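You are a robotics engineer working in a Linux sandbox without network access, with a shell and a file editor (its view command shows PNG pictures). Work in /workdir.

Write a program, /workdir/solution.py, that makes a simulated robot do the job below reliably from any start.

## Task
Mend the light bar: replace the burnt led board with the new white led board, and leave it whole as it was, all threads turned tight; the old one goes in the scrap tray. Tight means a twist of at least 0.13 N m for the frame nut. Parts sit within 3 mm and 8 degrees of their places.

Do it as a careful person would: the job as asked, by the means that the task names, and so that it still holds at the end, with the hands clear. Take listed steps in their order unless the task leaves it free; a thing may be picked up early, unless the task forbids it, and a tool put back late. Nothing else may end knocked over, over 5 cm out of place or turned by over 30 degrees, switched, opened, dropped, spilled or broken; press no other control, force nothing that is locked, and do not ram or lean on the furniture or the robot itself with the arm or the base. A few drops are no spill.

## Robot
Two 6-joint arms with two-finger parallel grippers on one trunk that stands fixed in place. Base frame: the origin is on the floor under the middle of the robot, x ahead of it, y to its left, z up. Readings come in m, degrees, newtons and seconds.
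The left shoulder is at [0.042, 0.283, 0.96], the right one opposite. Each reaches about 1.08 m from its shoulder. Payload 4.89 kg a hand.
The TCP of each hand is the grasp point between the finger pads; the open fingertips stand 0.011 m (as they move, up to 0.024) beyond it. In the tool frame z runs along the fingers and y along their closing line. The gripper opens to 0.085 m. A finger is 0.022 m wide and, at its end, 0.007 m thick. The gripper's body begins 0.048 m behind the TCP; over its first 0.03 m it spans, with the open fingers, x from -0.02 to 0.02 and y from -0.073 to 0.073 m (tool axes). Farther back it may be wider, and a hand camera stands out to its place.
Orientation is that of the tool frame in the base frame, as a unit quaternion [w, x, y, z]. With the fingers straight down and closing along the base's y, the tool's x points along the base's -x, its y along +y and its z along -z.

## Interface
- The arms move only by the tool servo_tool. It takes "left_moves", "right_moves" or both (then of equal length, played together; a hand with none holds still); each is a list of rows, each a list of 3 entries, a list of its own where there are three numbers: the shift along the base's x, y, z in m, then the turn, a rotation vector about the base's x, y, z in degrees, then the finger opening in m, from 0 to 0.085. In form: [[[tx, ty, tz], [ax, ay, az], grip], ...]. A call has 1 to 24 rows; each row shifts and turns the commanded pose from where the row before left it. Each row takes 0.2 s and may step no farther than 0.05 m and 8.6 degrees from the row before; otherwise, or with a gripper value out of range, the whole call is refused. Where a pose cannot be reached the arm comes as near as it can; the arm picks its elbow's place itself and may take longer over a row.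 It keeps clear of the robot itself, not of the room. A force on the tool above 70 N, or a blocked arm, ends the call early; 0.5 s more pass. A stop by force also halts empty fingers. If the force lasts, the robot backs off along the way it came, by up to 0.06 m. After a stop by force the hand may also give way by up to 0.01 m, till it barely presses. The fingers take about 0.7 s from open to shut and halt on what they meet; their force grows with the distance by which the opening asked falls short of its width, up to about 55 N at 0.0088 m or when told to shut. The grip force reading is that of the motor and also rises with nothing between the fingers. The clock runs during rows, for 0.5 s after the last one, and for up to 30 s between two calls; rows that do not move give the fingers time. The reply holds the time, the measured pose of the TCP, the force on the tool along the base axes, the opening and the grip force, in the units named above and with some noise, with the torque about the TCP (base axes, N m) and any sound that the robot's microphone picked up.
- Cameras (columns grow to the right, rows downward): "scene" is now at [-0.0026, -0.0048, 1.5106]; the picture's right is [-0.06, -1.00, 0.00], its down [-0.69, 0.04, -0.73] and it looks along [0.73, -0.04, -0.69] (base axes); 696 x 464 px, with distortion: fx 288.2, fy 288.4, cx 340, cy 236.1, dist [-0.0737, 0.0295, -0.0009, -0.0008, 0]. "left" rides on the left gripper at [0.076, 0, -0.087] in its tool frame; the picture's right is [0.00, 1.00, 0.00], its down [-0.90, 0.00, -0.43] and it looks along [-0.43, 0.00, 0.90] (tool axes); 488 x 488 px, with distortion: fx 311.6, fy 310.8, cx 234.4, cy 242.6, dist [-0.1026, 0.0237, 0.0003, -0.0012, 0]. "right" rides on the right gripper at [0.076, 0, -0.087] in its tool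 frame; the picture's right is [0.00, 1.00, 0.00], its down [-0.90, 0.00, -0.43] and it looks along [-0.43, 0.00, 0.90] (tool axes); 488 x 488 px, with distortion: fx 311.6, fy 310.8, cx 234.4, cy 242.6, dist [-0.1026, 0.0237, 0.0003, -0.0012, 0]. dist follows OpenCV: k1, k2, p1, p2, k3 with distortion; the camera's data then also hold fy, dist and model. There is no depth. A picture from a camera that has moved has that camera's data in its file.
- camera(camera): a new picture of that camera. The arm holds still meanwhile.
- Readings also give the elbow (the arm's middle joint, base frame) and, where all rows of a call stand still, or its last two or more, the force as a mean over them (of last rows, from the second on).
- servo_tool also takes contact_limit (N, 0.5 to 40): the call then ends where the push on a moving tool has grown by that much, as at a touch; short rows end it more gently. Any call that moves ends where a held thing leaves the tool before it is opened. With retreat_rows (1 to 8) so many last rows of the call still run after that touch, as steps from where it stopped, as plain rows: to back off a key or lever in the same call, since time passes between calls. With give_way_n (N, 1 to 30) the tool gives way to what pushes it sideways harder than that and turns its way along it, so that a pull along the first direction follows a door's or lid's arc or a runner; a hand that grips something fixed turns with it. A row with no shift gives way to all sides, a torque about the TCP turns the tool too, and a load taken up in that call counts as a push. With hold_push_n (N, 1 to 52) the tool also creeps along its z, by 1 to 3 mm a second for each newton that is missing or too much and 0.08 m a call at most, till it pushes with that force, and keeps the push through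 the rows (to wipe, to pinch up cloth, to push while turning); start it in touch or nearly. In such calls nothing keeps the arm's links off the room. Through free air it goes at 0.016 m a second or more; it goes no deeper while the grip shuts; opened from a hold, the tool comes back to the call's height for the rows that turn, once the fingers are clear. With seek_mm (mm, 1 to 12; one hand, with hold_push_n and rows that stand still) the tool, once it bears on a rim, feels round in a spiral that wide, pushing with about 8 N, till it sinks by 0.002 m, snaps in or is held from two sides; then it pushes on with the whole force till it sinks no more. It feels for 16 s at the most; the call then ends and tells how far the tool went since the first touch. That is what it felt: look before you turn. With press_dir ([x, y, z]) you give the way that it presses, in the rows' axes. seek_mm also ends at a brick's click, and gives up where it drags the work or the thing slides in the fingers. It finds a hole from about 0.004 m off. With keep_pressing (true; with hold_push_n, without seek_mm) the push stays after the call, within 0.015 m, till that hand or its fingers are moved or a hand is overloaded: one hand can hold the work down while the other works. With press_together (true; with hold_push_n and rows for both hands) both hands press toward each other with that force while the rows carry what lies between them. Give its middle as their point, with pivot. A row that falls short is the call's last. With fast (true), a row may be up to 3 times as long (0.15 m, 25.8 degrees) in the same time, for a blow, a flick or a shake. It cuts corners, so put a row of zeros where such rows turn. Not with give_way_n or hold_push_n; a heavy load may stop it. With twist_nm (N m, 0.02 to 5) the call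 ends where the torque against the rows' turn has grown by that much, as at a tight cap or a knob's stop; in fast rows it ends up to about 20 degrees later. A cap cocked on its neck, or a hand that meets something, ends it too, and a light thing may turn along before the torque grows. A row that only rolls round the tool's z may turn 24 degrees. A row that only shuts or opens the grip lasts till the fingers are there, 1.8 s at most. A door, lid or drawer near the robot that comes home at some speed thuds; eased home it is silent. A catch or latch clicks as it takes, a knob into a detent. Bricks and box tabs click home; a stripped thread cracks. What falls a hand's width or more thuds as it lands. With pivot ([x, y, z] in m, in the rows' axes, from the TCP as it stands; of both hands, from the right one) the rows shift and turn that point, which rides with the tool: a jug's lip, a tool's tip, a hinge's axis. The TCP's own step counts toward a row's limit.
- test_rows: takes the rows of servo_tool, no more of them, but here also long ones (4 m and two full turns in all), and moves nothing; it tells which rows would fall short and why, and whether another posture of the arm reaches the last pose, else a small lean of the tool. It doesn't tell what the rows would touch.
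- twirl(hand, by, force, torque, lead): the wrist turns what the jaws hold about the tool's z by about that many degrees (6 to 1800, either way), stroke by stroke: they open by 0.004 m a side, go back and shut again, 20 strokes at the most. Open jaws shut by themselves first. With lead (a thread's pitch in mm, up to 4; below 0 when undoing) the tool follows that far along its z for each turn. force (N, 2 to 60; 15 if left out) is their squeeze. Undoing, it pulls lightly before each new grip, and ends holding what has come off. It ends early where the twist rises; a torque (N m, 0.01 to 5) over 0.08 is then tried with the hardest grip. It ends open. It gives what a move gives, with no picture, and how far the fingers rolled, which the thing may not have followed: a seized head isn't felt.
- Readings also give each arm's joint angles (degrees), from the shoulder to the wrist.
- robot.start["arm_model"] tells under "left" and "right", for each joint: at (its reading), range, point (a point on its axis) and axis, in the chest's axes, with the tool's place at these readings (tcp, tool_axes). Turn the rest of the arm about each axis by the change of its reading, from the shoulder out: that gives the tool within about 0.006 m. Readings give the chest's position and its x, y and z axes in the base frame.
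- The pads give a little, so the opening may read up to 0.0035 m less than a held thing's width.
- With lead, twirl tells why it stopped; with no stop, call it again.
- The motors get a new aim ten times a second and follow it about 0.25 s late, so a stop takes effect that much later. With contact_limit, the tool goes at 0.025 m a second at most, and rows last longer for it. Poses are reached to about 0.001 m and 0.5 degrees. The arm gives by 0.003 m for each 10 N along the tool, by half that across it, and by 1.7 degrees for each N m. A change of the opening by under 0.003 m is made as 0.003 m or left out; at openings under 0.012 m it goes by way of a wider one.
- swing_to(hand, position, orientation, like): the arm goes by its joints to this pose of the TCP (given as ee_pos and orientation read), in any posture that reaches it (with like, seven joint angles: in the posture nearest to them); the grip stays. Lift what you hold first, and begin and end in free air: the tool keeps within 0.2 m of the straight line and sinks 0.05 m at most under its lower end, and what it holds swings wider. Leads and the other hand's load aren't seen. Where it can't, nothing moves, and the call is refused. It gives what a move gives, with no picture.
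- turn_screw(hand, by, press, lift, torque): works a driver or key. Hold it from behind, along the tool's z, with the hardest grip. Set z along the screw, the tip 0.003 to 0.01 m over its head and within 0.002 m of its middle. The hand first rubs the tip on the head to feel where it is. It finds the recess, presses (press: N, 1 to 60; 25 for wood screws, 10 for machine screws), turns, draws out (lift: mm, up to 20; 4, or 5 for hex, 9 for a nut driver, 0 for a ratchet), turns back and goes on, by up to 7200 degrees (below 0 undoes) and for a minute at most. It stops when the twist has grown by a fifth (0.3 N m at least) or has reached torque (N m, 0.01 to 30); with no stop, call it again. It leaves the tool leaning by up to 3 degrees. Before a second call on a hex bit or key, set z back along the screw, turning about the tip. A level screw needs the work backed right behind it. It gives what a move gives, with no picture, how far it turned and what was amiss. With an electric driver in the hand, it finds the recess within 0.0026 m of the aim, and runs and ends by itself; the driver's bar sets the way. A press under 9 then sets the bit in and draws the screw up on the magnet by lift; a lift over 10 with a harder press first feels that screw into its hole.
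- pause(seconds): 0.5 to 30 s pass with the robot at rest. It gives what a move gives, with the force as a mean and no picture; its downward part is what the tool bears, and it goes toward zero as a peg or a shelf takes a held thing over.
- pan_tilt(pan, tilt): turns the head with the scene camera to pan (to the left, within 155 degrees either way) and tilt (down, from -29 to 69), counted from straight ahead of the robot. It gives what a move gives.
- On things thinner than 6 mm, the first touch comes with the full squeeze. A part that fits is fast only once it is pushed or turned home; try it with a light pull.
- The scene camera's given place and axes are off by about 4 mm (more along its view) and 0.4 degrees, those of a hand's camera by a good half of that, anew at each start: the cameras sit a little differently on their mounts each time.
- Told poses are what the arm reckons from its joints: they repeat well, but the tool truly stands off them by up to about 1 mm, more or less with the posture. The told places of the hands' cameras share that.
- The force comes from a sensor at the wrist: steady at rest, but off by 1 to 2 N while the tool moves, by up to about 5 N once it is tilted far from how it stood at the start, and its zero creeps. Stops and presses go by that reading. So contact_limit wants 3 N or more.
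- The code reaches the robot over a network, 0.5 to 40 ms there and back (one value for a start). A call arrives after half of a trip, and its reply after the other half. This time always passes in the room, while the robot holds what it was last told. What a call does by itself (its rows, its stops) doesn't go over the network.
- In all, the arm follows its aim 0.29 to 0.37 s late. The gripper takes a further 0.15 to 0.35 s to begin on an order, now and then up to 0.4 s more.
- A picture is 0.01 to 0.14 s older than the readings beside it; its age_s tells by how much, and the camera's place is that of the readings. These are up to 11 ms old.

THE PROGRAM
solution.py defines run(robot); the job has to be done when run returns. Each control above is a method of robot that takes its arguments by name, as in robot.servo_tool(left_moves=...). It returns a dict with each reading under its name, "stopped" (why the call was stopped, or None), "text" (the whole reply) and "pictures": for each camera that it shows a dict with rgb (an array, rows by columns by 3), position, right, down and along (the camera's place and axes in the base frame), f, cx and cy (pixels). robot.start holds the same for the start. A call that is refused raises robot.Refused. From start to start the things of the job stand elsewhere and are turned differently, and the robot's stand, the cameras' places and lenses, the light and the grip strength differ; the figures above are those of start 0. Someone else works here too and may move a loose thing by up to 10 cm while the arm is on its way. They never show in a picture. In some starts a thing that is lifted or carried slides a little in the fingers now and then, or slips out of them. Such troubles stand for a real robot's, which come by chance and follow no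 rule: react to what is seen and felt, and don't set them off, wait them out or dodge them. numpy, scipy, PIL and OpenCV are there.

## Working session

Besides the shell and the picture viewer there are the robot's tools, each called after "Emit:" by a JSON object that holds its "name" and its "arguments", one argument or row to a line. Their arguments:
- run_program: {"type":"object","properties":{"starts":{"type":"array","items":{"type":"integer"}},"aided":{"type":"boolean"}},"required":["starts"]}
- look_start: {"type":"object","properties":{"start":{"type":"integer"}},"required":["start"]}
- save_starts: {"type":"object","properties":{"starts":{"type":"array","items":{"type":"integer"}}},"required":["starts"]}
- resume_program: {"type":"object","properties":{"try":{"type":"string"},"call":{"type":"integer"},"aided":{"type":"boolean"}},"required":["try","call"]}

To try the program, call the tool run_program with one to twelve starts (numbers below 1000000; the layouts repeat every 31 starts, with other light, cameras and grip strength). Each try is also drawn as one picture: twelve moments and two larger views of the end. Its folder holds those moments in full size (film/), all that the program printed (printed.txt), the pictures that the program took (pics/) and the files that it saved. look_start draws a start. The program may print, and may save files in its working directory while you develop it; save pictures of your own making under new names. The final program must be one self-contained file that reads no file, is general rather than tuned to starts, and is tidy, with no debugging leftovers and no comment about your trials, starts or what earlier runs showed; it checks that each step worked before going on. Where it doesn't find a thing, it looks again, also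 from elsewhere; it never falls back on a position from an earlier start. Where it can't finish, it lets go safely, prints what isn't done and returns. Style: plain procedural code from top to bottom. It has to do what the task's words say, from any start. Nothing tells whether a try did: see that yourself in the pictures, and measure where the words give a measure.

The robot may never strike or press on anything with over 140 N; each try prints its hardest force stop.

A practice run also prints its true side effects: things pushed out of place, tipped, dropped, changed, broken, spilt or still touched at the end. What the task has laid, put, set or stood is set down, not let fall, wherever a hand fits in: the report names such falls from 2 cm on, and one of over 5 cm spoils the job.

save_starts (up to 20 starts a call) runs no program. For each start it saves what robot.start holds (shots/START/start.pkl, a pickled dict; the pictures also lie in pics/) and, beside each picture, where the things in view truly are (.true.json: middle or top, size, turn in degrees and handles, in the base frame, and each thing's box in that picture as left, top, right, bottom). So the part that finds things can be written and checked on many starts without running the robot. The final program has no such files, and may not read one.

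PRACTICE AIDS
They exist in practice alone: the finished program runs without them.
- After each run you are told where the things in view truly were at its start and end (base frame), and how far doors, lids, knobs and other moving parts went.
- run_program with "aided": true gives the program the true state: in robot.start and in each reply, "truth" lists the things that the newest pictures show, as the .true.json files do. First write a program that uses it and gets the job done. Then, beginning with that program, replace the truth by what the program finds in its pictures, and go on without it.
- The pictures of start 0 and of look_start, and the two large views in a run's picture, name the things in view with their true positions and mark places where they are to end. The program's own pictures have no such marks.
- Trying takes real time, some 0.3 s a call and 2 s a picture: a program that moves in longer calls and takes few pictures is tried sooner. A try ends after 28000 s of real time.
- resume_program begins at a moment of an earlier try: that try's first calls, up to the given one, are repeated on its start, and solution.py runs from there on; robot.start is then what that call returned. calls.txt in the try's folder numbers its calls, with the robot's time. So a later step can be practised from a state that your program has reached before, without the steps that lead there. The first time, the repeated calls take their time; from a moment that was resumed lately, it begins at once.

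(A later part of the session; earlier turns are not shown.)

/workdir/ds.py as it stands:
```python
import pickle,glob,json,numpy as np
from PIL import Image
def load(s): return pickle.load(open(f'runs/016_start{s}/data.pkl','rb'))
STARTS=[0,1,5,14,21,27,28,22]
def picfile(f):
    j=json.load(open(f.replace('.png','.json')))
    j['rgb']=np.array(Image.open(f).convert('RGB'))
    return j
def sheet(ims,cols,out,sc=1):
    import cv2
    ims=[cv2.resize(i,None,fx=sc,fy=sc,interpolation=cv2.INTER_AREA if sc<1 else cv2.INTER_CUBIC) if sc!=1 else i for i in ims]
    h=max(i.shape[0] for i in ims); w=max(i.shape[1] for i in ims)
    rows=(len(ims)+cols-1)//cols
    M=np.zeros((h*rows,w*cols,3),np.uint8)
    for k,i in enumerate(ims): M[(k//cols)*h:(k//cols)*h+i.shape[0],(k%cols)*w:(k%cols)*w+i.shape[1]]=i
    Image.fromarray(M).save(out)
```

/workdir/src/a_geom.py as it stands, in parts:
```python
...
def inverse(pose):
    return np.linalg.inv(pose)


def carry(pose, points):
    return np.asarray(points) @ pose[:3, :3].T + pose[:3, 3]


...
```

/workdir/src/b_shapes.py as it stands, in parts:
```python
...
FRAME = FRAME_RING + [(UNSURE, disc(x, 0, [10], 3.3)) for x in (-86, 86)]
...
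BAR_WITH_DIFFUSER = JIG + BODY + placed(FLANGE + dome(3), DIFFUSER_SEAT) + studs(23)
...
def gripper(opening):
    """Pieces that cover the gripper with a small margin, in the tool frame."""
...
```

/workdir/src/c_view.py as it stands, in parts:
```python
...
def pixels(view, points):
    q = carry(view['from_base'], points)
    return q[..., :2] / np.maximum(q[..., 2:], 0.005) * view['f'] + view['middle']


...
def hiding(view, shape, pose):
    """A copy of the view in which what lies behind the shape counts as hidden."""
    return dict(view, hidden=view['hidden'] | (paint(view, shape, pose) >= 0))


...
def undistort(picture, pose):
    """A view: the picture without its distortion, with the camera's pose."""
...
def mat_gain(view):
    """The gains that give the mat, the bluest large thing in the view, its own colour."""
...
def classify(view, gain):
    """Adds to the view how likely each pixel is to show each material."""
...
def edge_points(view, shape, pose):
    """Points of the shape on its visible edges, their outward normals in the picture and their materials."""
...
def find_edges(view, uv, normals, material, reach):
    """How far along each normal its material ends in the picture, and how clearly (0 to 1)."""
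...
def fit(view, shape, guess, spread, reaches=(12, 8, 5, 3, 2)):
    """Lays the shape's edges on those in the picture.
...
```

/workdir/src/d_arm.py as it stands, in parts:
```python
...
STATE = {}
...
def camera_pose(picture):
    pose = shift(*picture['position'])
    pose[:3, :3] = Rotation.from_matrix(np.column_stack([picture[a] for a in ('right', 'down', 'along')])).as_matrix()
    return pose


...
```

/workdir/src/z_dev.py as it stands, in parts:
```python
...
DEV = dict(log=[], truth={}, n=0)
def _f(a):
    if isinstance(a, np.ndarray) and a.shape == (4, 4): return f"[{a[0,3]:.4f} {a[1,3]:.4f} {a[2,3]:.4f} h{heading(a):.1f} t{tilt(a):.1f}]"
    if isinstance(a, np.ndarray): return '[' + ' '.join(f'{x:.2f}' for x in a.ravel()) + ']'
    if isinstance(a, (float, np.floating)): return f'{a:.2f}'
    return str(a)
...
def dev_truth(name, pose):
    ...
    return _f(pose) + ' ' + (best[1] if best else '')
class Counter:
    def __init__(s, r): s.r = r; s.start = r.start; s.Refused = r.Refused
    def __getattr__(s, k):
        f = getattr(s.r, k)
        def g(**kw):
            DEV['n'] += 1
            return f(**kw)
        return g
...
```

```bash
cd /workdir && ls -l --time-style=full-iso runs/016_start*/printed.txt runs/016_start*/film.png runs/015_start13/film.png runs/017_start1/film.png | awk '{print $7,$9}' | sort; ls -l --time-style=full-iso runs/017_start1/pics/*.png | awk '{print $7,$9}' | sed -n '1~4p'; grep '       \. ' runs/017_start1/log.txt | cut -c1-200 | sed -n '8,22p;40,60p'
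```

```text
00:00:00.000000000 runs/015_start13/film.png
00:00:00.000000000 runs/016_start0/film.png
00:00:00.000000000 runs/016_start1/film.png
00:00:00.000000000 runs/016_start14/film.png
00:00:00.000000000 runs/016_start21/film.png
00:00:00.000000000 runs/016_start22/film.png
00:00:00.000000000 runs/016_start27/film.png
00:00:00.000000000 runs/016_start28/film.png
00:00:00.000000000 runs/016_start5/film.png
00:00:00.000000000 runs/017_start1/film.png
09:47:28.082562029 runs/016_start21/printed.txt
09:47:28.086562029 runs/016_start22/printed.txt
09:47:32.266561841 runs/016_start28/printed.txt
09:47:34.742561730 runs/016_start5/printed.txt
09:47:48.802561099 runs/016_start0/printed.txt
09:47:52.106560950 runs/016_start1/printed.txt
09:47:54.630560837 runs/016_start27/printed.txt
09:48:00.410560577 runs/016_start14/printed.txt
00:00:00.000000000 runs/017_start1/pics/000_left.png
00:00:00.000000000 runs/017_start1/pics/008_left.png
00:00:00.000000000 runs/017_start1/pics/025_left.png
00:00:00.000000000 runs/017_start1/pics/131_left.png
00:00:00.000000000 runs/017_start1/pics/151_left.png
00:00:00.000000000 runs/017_start1/pics/171_left.png
00:00:00.000000000 runs/017_start1/pics/193_right.png
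00:00:00.000000000 runs/017_start1/pics/213_right.png
00:00:00.000000000 runs/017_start1/pics/233_left.png
00:00:00.000000000 runs/017_start1/pics/247_left.png
00:00:00.000000000 runs/017_start1/pics/267_left.png
00:00:00.000000000 runs/017_start1/pics/286_left.png
00:00:00.000000000 runs/017_start1/pics/302_left.png
00:00:00.000000000 runs/017_start1/pics/318_left.png
00:00:00.000000000 runs/017_start1/pics/334_left.png
00:00:00.000000000 runs/017_start1/pics/367_left.png
#15 28.6       . l 10  [729.20 40.00 877.40] e [0.10 0.30 0.20] op 85.20 F [0.20 0.60 -0.10] Tz -0.01 el 68.30  
#18 32.7       . l 6  [770.20 126.10 873.30] e [0.40 0.80 -0.10] op 31.50 F [-0.10 -0.30 0.00] Tz 0.00 el 68.80  
#21 34.9       . l 2  [769.70 126.00 853.50] e [-0.20 0.50 0.00] op 31.50 F [0.10 0.20 0.40] Tz 0.02 el 69.90  
#22 37.0       . l 7 {'contact_limit': 5} [770.20 125.80 828.40] e [0.30 0.30 -0.10] op 31.50 F [0.10 -0.30 0.10] Tz 0.01 el 71.00  
#23 42.5       . l 19  [770.10 125.80 828.70] e [0.20 0.30 0.20] op 20.10 F [0.20 0.40 0.10] Tz -0.02 el 70.80  
#24 49.4       . l 24  [770.10 125.70 828.90] e [0.20 0.20 0.20] op 20.70 F [-0.10 -0.10 0.20] Tz -0.02 el 70.80  
#25 56.0       . l 24  [770.20 125.80 829.10] e [0.30 0.30 0.20] op 20.10 F [-0.40 0.30 0.20] Tz -0.02 el 70.80  
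#26 62.7       . l 24  [770.20 125.80 829.40] e [0.30 0.30 0.30] op 20.70 F [-0.20 0.10 -0.10] Tz -0.02 el 70.90  
#27 69.6       . l 24  [770.00 125.70 829.70] e [0.10 0.20 0.40] op 20.10 F [-0.10 -0.60 -0.20] Tz -0.02 el 70.90  
#28 76.3       . l 24  [770.00 125.70 830.00] e [0.10 0.20 0.50] op 20.70 F [0.10 -0.20 -0.60] Tz -0.03 el 70.90  
#29 83.0       . l 24  [770.00 125.80 830.40] e [0.10 0.30 0.70] op 20.10 F [-0.10 0.80 2.60] Tz -0.03 el 71.00  
#30 90.2       . l 24  [769.90 125.70 830.20] e [-0.00 0.20 0.30] op 20.70 F [-0.40 0.40 -0.20] Tz -0.02 el 70.70  
#31 96.9       . l 24  [769.90 125.70 830.50] e [-0.00 0.20 0.40] op 20.10 F [-0.20 0.50 -0.20] Tz -0.02 el 70.70  
#32 103.8       . l 24  [769.90 125.80 830.80] e [-0.00 0.30 0.50] op 20.70 F [0.20 0.00 -0.40] Tz -0.04 el 70.80  
#33 110.5       . l 24  [769.80 125.90 831.20] e [-0.10 0.40 0.70] op 20.10 F [0.20 -0.10 2.80] Tz -0.03 el 70.90  
#51 215.5       . l 7  [701.90 124.60 842.10] e [0.10 0.40 -0.30] op 20.70 F [0.10 -0.40 -0.50] Tz 0.00 el 84.00  
#54 218.3       . l 5  [700.90 124.80 805.00] e [-0.30 0.20 0.20] op 20.70 F [-0.60 0.30 0.10] Tz 0.00 el 87.20  
#55 220.3       . l 7 {'contact_limit': 3.5} [701.10 124.90 795.50] e  op 20.70 F [0.20 -0.20 0.60] Tz -0.01 el 87.50 STOP stopped in row 7 (left hand): the force on the tool changed by as much as was
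#56 221.6       . l 1  [701.10 124.90 795.50] e [0.00 0.00 0.00] op 31.50 F [0.00 0.10 0.20] Tz 0.00 el 87.50  
#57 223.4       . l 6  [701.30 124.80 840.70] e [0.20 -0.10 0.20] op 31.50 F [-0.50 -0.20 -0.40] Tz -0.03 el 86.00  
#60 226.8       . l 8  [770.00 -47.00 873.40] e [-0.10 -0.30 0.00] op 31.50 F [0.00 0.10 -0.10] Tz -0.01 el 45.00  
#63 229.0       . l 2  [769.60 -46.90 853.80] e [-0.50 -0.40 0.30] op 31.50 F [-0.20 -0.10 0.00] Tz 0.00 el 46.30  
#64 231.1       . l 7 {'contact_limit': 5} [770.00 -47.20 829.00] e [-0.10 -0.70 0.50] op 31.50 F [-0.10 -0.60 0.30] Tz -0.01 el 47.60  
#65 236.6       . l 19  [770.10 -46.40 829.00] e [0.00 0.10 0.50] op 20.70 F [-0.60 -0.20 0.30] Tz -0.02 el 47.50  
#66 243.0       . l 24  [770.00 -46.40 829.10] e [-0.10 0.10 0.40] op 20.40 F [-0.30 -0.40 -0.10] Tz -0.04 el 47.60  
#67 249.9       . l 24  [769.80 -46.40 829.30] e [-0.30 0.10 0.40] op 20.70 F [0.00 -0.30 0.10] Tz -0.03 el 47.70  
#68 256.8       . l 24  [770.30 -46.30 829.50] e [0.20 0.20 0.40] op 20.40 F [0.00 0.40 0.20] Tz -0.02 el 47.60  
#69 263.5       . l 24  [770.30 -46.40 830.00] e [0.20 0.10 0.70] op 20.70 F [0.10 0.10 -0.20] Tz -0.03 el 47.30  
#70 270.4       . l 24  [770.20 -46.50 830.10] e [0.10 -0.00 0.60] op 20.40 F [-0.50 0.00 -0.30] Tz -0.02 el 47.40  
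#71 277.0       . l 24  [770.00 -46.50 830.30] e [-0.10 -0.00 0.60] op 20.70 F [-0.70 0.10 0.30] Tz -0.04 el 47.50  
#72 283.9       . l 24  [770.20 -46.40 830.70] e [0.10 0.10 0.80] op 20.40 F [-0.40 0.60 0.10] Tz -0.02 el 47.70  
#73 290.6       . l 24  [770.50 -46.60 830.70] e [0.40 -0.10 0.60] op 20.70 F [-0.10 0.40 0.10] Tz -0.02 el 47.30  
#74 297.3       . l 24  [770.50 -46.60 831.10] e [0.40 -0.10 0.80] op 20.10 F [-0.50 0.60 1.70] Tz -0.03 el 47.30  
#75 303.9       . l 24  [770.40 -46.60 830.80] e [0.30 -0.10 0.30] op 20.70 F [-0.20 0.10 -0.20] Tz -0.02 el 47.50  
#76 310.8       . l 24  [770.30 -46.70 831.00] e [0.20 -0.20 0.30] op 20.10 F [-0.10 -0.10 -0.20] Tz -0.03 el 47.30  
#77 317.5       . l 24  [769.80 -46.80 831.10] e [-0.30 -0.30 0.20] op 20.70 F [0.00 0.20 -0.50] Tz -0.03 el 47.30  
```

```bash
cd /workdir && cat > rv.py <<'E'
"""Replays views of a try offline: from rv import *; S=Try('runs/017_start1'); v=S.view(n)"""
import glob,os,re,pickle,json
from ds import sheet,picfile
for f in sorted(glob.glob('/workdir/src/[a-y]_*.py')): exec(open(f).read())
_src=open('/workdir/src/z_dev.py').read(); exec(_src[:_src.index('class Counter')])
np.set_printoptions(precision=2,suppress=True,linewidth=170)
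def dev(*a): print(' '.join(_f(x) for x in a))
class Try:
    def __init__(s,d):
        s.d=d; s.shots=pickle.load(open(d+'/shots.pkl','rb'))
        fs=[f for f in sorted(glob.glob(d+'/pics/*.png'),key=lambda f:int(os.path.basename(f).split('_')[0])) if not os.path.basename(f).startswith('000') and 'scene' not in f]
        s.files=dict(zip(sorted(s.shots),fs))
    def view(s,n):
        x=s.shots[n]; p=picfile(s.files[n])
        v=undistort(p,camera_pose(p) if x['mount'] is None else x['tool']@x['mount']); v['frame']=v['hidden']
        v=hiding(v,gripper(x['opening']),x['tool']); classify(v,mat_gain(v) if x['gain'] is None else x['gain'])
        STATE.update(bar=x['bar'],view=v,places=dict(x['places']),reply={}); DEV['truth']=x['truth']
        if x['bar'] is not None: STATE['mat']=x['bar'][2,3]
        return v
def overlay(v,shape,T,reach=3,sc=2,crop=True):
    im=(255*(v['rgb']/255)**.7).astype(np.uint8); im=cv2.resize(im,None,fx=sc,fy=sc,interpolation=cv2.INTER_CUBIC)
    P,n,m=edge_points(v,shape,T); uv=pixels(v,carry(T,P))
    if len(P)==0: return im
    o,c=find_edges(v,uv,n,m,reach)
    for p,nn,oo,cc in zip(uv,n,o,c):
        q=tuple(np.round((p+.5)*sc-.5).astype(int)); col=(0,255,0) if cc>.3 and abs(oo)<1.3 else (255,0,255) if cc>.3 else (0,0,255)
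        cv2.circle(im,q,1,col,-1)
    if crop:
        a=np.maximum((uv.min(0)-15)*sc,0).astype(int); b=((uv.max(0)+15)*sc).astype(int); im=im[a[1]:b[1],a[0]:b[0]]
    return im
PAL=np.array([(90,140,255),(0,0,0),(255,255,255),(255,0,0),(255,255,0),(255,128,0),(170,140,90)],np.float32)
def classes(v):
    L=v['likely'][:7]; return (np.einsum('kij,kc->ijc',L,PAL)+(1-L.sum(0))[...,None]*[0,200,0]).clip(0,255).astype(np.uint8)
E
python3 - <<'E'
from rv import *
S=Try('runs/017_start1'); print(len(S.shots),len(S.files))
ims=[];cl=[]
for n in (107,114,120,212,215,220):
    v=S.view(n); x=S.shots[n]
    g=x['tool']@inverse(x['grip']) if x['held'] else x['places']['frame']
    T,sh=fit(v,FRAME,g,(4,2,3,.3,3,1)); print(n,sh,dev_truth('frame',T))
    ims.append(overlay(v,FRAME,T)); cl.append(classes(v))
v=S.view(212); T,sh=fit(v,BAR_WITH_DIFFUSER,STATE['bar'],(2,2,1,.1,.1,1)); ims.append(overlay(v,BAR_WITH_DIFFUSER,T))
sheet(ims,7,'a.png',0.8); sheet(cl,6,'b.png',0.55)
E
```

```text
57 57
107 0.6149532710280374 [0.7697 0.0391 0.7837 h90.2 t1.1] err [-0.32 -0.03 0.74] dyaw 0.2 tilt 0
114 0.8238255033557047 [0.6743 0.2787 0.8032 h90.2 t1.3] err [0.32 -0.15 0.25] dyaw 0.2 tilt 2
120 0.8253358925143954 [0.6739 0.2797 0.7598 h89.5 t0.4] err [-0.07 -0.31 -0.24] dyaw -0.5 tilt 0
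212 0.7574257425742574 [0.6947 0.0389 0.8056 h90.3 t0.1] err [-0.33 -0.05 -0.42] dyaw 0.3 tilt 0
215 0.6942148760330579 [0.7700 0.0394 0.8053 h90.3 t0.5] err [0.01 -0.57 0.31] dyaw 0.3 tilt 0
220 0.5695364238410596 [0.7701 0.0400 0.7833 h90.2 t0.2] err [0.11 0.03 0.32] dyaw 0.2 tilt 0
```

View /workdir/a.png

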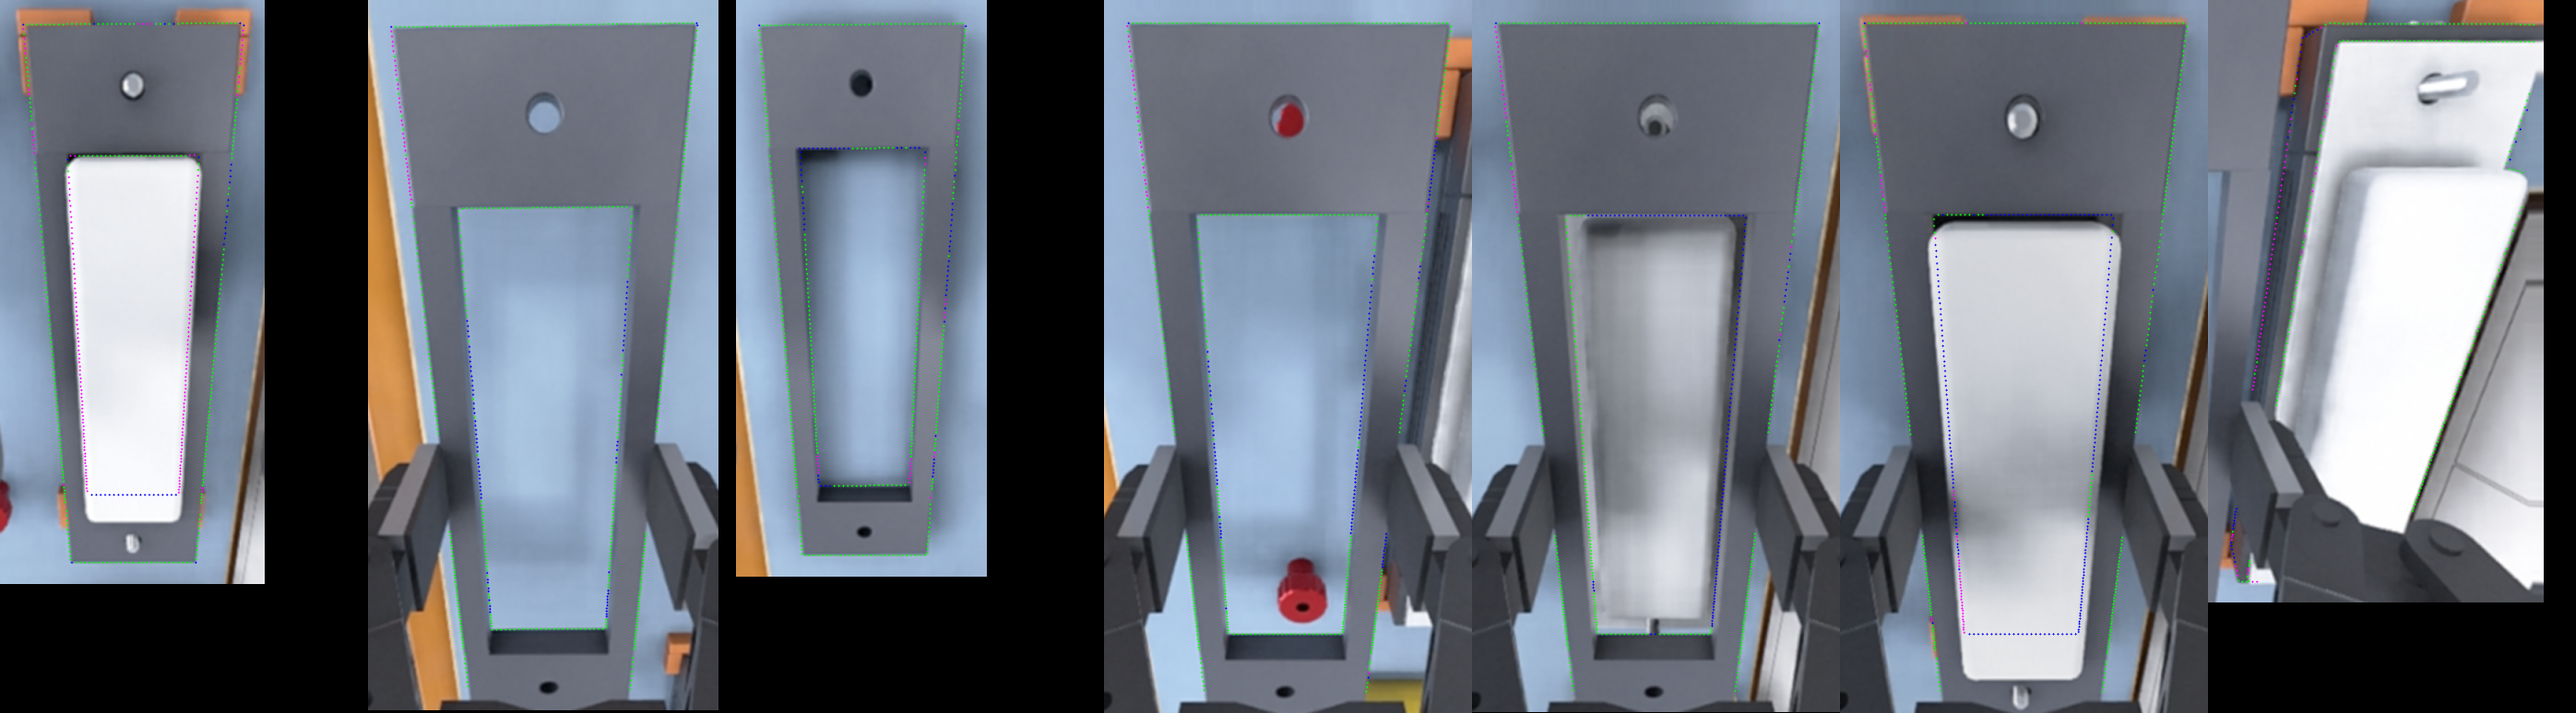

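View /workdir/b.png

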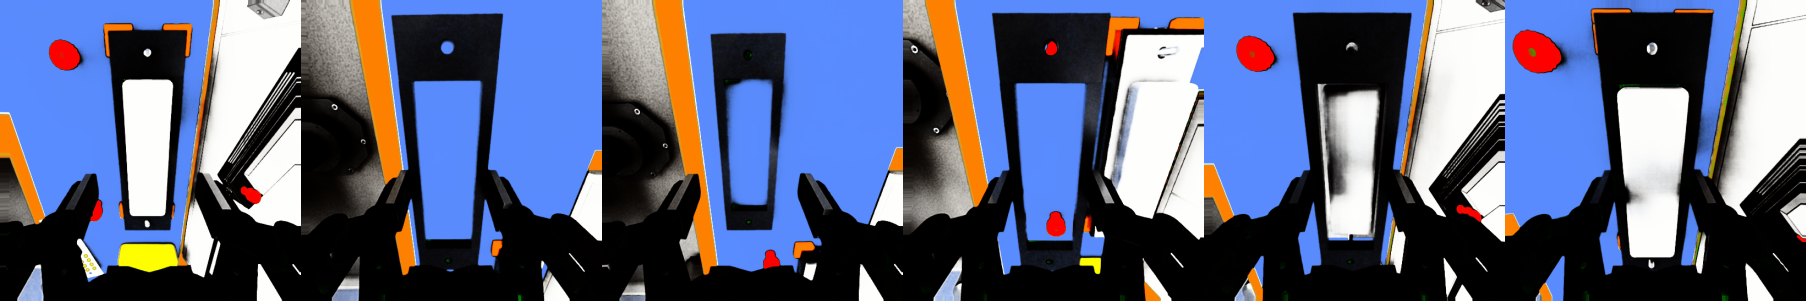

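```bash
cd /workdir && cat build.sh && wc -l src/*.py && cat src/a_geom.py src/b_shapes.py
```

```text
#!/bin/bash
# build.sh [final]: concatenates src/ into solution.py
cd /workdir
if [ "$1" = final ]; then cat src/[a-y]_*.py | grep -v '#D$' > solution.py; else cat src/[a-z]_*.py > solution.py; fi
python3 -m py_compile solution.py && wc -l solution.py
   54 src/a_geom.py
   99 src/b_shapes.py
  214 src/c_view.py
  176 src/d_arm.py
  443 src/e_task.py
   45 src/z_dev.py
 1031 total
import cv2
import numpy as np
from scipy import ndimage
from scipy.spatial.transform import Rotation

# ---------------------------------------------------------------- poses (4 x 4 matrices)

UP = np.array([0.0, 0.0, 1.0])


def shift(x=0.0, y=0.0, z=0.0):
    pose = np.eye(4)
    pose[:3, 3] = x, y, z
    return pose


def turn(x=0.0, y=0.0, z=0.0):
    """The pose that turns by a rotation vector given in degrees."""
    pose = np.eye(4)
    pose[:3, :3] = Rotation.from_rotvec([x, y, z], degrees=True).as_matrix()
    return pose


def inverse(pose):
    return np.linalg.inv(pose)


def carry(pose, points):
    return np.asarray(points) @ pose[:3, :3].T + pose[:3, 3]


def turn_between(a, b):
    """The rotation vector in degrees, in base axes, that turns pose a into pose b."""
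    return Rotation.from_matrix(b[:3, :3] @ a[:3, :3].T).as_rotvec(degrees=True)


def heading(pose):
    return np.degrees(np.arctan2(pose[1, 0], pose[0, 0]))


def tilt(pose):
    return np.degrees(np.arccos(np.clip(pose[2, 2], -1, 1)))


def gap(a, b):
    return np.linalg.norm(a[:3, 3] - b[:3, 3])


def tip_length(opening):
    """How far the fingertips stand beyond the TCP."""
    return np.interp(opening, [0.02, 0.03, 0.04, 0.056, 0.07, 0.085],
                     [0.0244, 0.0239, 0.0228, 0.0200, 0.0165, 0.011])


# ---------------------------------------------------------------- shapes of the parts
# A shape is a list of convex pieces (material, corner points), in the order in which they cover
# each other. Its origin is the middle of its underside and its x runs along its length.

MAT, DARK, WHITE, RED, YELLOW, ORANGE, TAN, HOLE, UNSURE = range(9)


def box(x, y, z):
    return np.array([(a, b, c) for a in x for b in y for c in z]) / 1000


def disc(x, y, z, radius):
    angles = np.linspace(0, 2 * np.pi, 24, endpoint=False)
    return np.array([(x + radius * np.cos(a), y + radius * np.sin(a), c) for a in angles for c in z]) / 1000


def rounded(length, width, z, radius):
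    return np.vstack([disc(a * (length / 2 - radius), b * (width / 2 - radius), z, radius)
                      for a in (-1, 1) for b in (-1, 1)])


def ring(material, outer, inner, z):
    """A rectangular ring, given by the half sizes of its outside and of its opening."""
    (ox, oy), (ix, iy) = outer, inner
    return ([(material, box((-ox, ox), (s * iy, s * oy), z)) for s in (-1, 1)]
            + [(material, box((s * ix, s * ox), (-oy, oy), z)) for s in (-1, 1)])


def dome(foot):
    layers = [rounded(126 + 10 * np.cos(a), 28.3 + 10 * np.cos(a), [18.4 + 5 * np.sin(a)], 4.5 * np.cos(a))
              for a in np.radians([0, 22, 45, 68, 90])]
    return [(WHITE, np.vstack(layers + [rounded(136, 38.3, [foot], 4.5)]))]


def placed(shape, pose):
    return [(material, carry(pose, points)) for material, points in shape]


def studs(foot):
    return [(UNSURE, disc(x, 0, (foot, 38), 3)) for x in (-86, 86)]


LEDS = [box((s * x - 2.5, s * x + 2.5), (y - 2.5, y + 2.5), (2, 2.6))
        for s in (-1, 1) for x in (18, 28, 38, 48) for y in (-12, 0, 12)]
PLATE = box((-67, 67), (-20, 20), (0, 2))
BLOCK = [(DARK, box((-9, 9), (-11, 11), (2, 13)))]
PIN_HOLES = [(UNSURE, disc(x, 0, [2], 3.3)) for x in (-58, 58)]
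NEW_BOARD = [(WHITE, PLATE)] + [(YELLOW, led) for led in LEDS] + PIN_HOLES + BLOCK
OLD_BOARD = ([(TAN, PLATE)] + [(UNSURE, box((s * 12, s * 53), (-17, 17), [2])) for s in (-1, 1)]
             + PIN_HOLES + BLOCK)
FLANGE = [(WHITE, box((-96, 96), (-25, 25), (0, 3)))]
DIFFUSER = FLANGE + [(HOLE, disc(x, 0, [3], 3.2)) for x in (-86, 86)] + dome(3)
FRAME_RING = ring(DARK, (100, 28), (69, 20), (0, 10))
FRAME = FRAME_RING + [(UNSURE, disc(x, 0, [10], 3.3)) for x in (-86, 86)]
NUT = [(RED, disc(0, 0, (0, 12), 5.9)), (RED, disc(0, 0, (12, 21), 10.2))]
TRAY = [(YELLOW, rounded(180, 85, (0, 26), 7))]
BODY = [(DARK, np.vstack([box((-100, 100), (-27.4, 27.4), [0]), box((-100, 100), (-28, 28), [20])]))]
RIM = ring(DARK, (100, 28), (71, 23.5), [20])
JIG = [(ORANGE, box((a * x0, a * 107), (b * y0, b * 35), (0, 8)))
       for a in (-1, 1) for b in (-1, 1) for x0, y0 in ((84, 29), (101, 10))]

BOARD_SEAT = shift(z=0.006)
DIFFUSER_SEAT = shift(z=0.020)
FRAME_SEAT = shift(z=0.023)
NUT_SEATS = [shift(x, 0, 0.033) for x in (0.086, -0.086)]

EMPTY_BAR = JIG + BODY + studs(20)
BAR_WITH_OLD = JIG + BODY + placed(OLD_BOARD, BOARD_SEAT) + RIM + studs(20)
BAR_WITH_NEW = JIG + BODY + placed(NEW_BOARD, BOARD_SEAT) + RIM + studs(20)
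BAR_WITH_DIFFUSER = JIG + BODY + placed(FLANGE + dome(3), DIFFUSER_SEAT) + studs(23)
BAR_WITH_FRAME = JIG + BODY + placed(FRAME_RING, FRAME_SEAT) + placed(dome(13), DIFFUSER_SEAT) + studs(33)
WHOLE_BAR = BAR_WITH_FRAME + placed(NUT, NUT_SEATS[0]) + placed(NUT, NUT_SEATS[1])


def pads(opening):
    """The rubber pads on their metal plates, in the tool frame."""
    y, tip = 500 * opening, 1000 * tip_length(opening)
    face = [(s * (6 + 5 * np.cos(a)), tip - 5 + 5 * np.sin(a)) for s in (-1, 1) for a in np.radians([0, 30, 60, 90])]
    face += [(-11, tip - 37.5), (11, tip - 37.5)]
    return [piece for s in (-1, 1) for piece in (
        (UNSURE, box((-8, 8), (s * (y + 6), s * (y + 17)), (tip - 60, tip - 7))),
        (UNSURE, box((-11, 11), (s * (y + 3), s * (y + 8)), (tip - 37.5, tip))),
        (DARK, np.array([(x, s * (y + t), z) for x, z in face for t in (0, 1.3)]) / 1000))]


def gripper(opening):
    """Pieces that cover the gripper with a small margin, in the tool frame."""
    y, tip = 500 * opening, 1000 * tip_length(opening)
    pieces = [box((-30, 11), (-45, 45), (-80, -48))]
    for s in (-1, 1):
        knuckle = box((-13, 13), (s * (y + 3), s * (y + 19)), (tip - 52, tip - 39))
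        elbow = box((-8, 8), (s * (y + 20), s * (y + 38)), (tip - 52, tip - 40))
        pieces += [box((-11.5, 11.5), (s * (y - 0.5), s * (y + 8.5)), (tip - 39, tip)),
                   box((-8, 8), (s * y, s * (y + 15)), (tip - 45, tip - 8)),
                   np.vstack([knuckle, box((-18, 18), (s * 10, s * 40), (-70, -58))]),
                   np.vstack([elbow, box((-12, 12), (s * 30, s * 90), (-80, -62))])]
    return [(UNSURE, piece) for piece in pieces]
```

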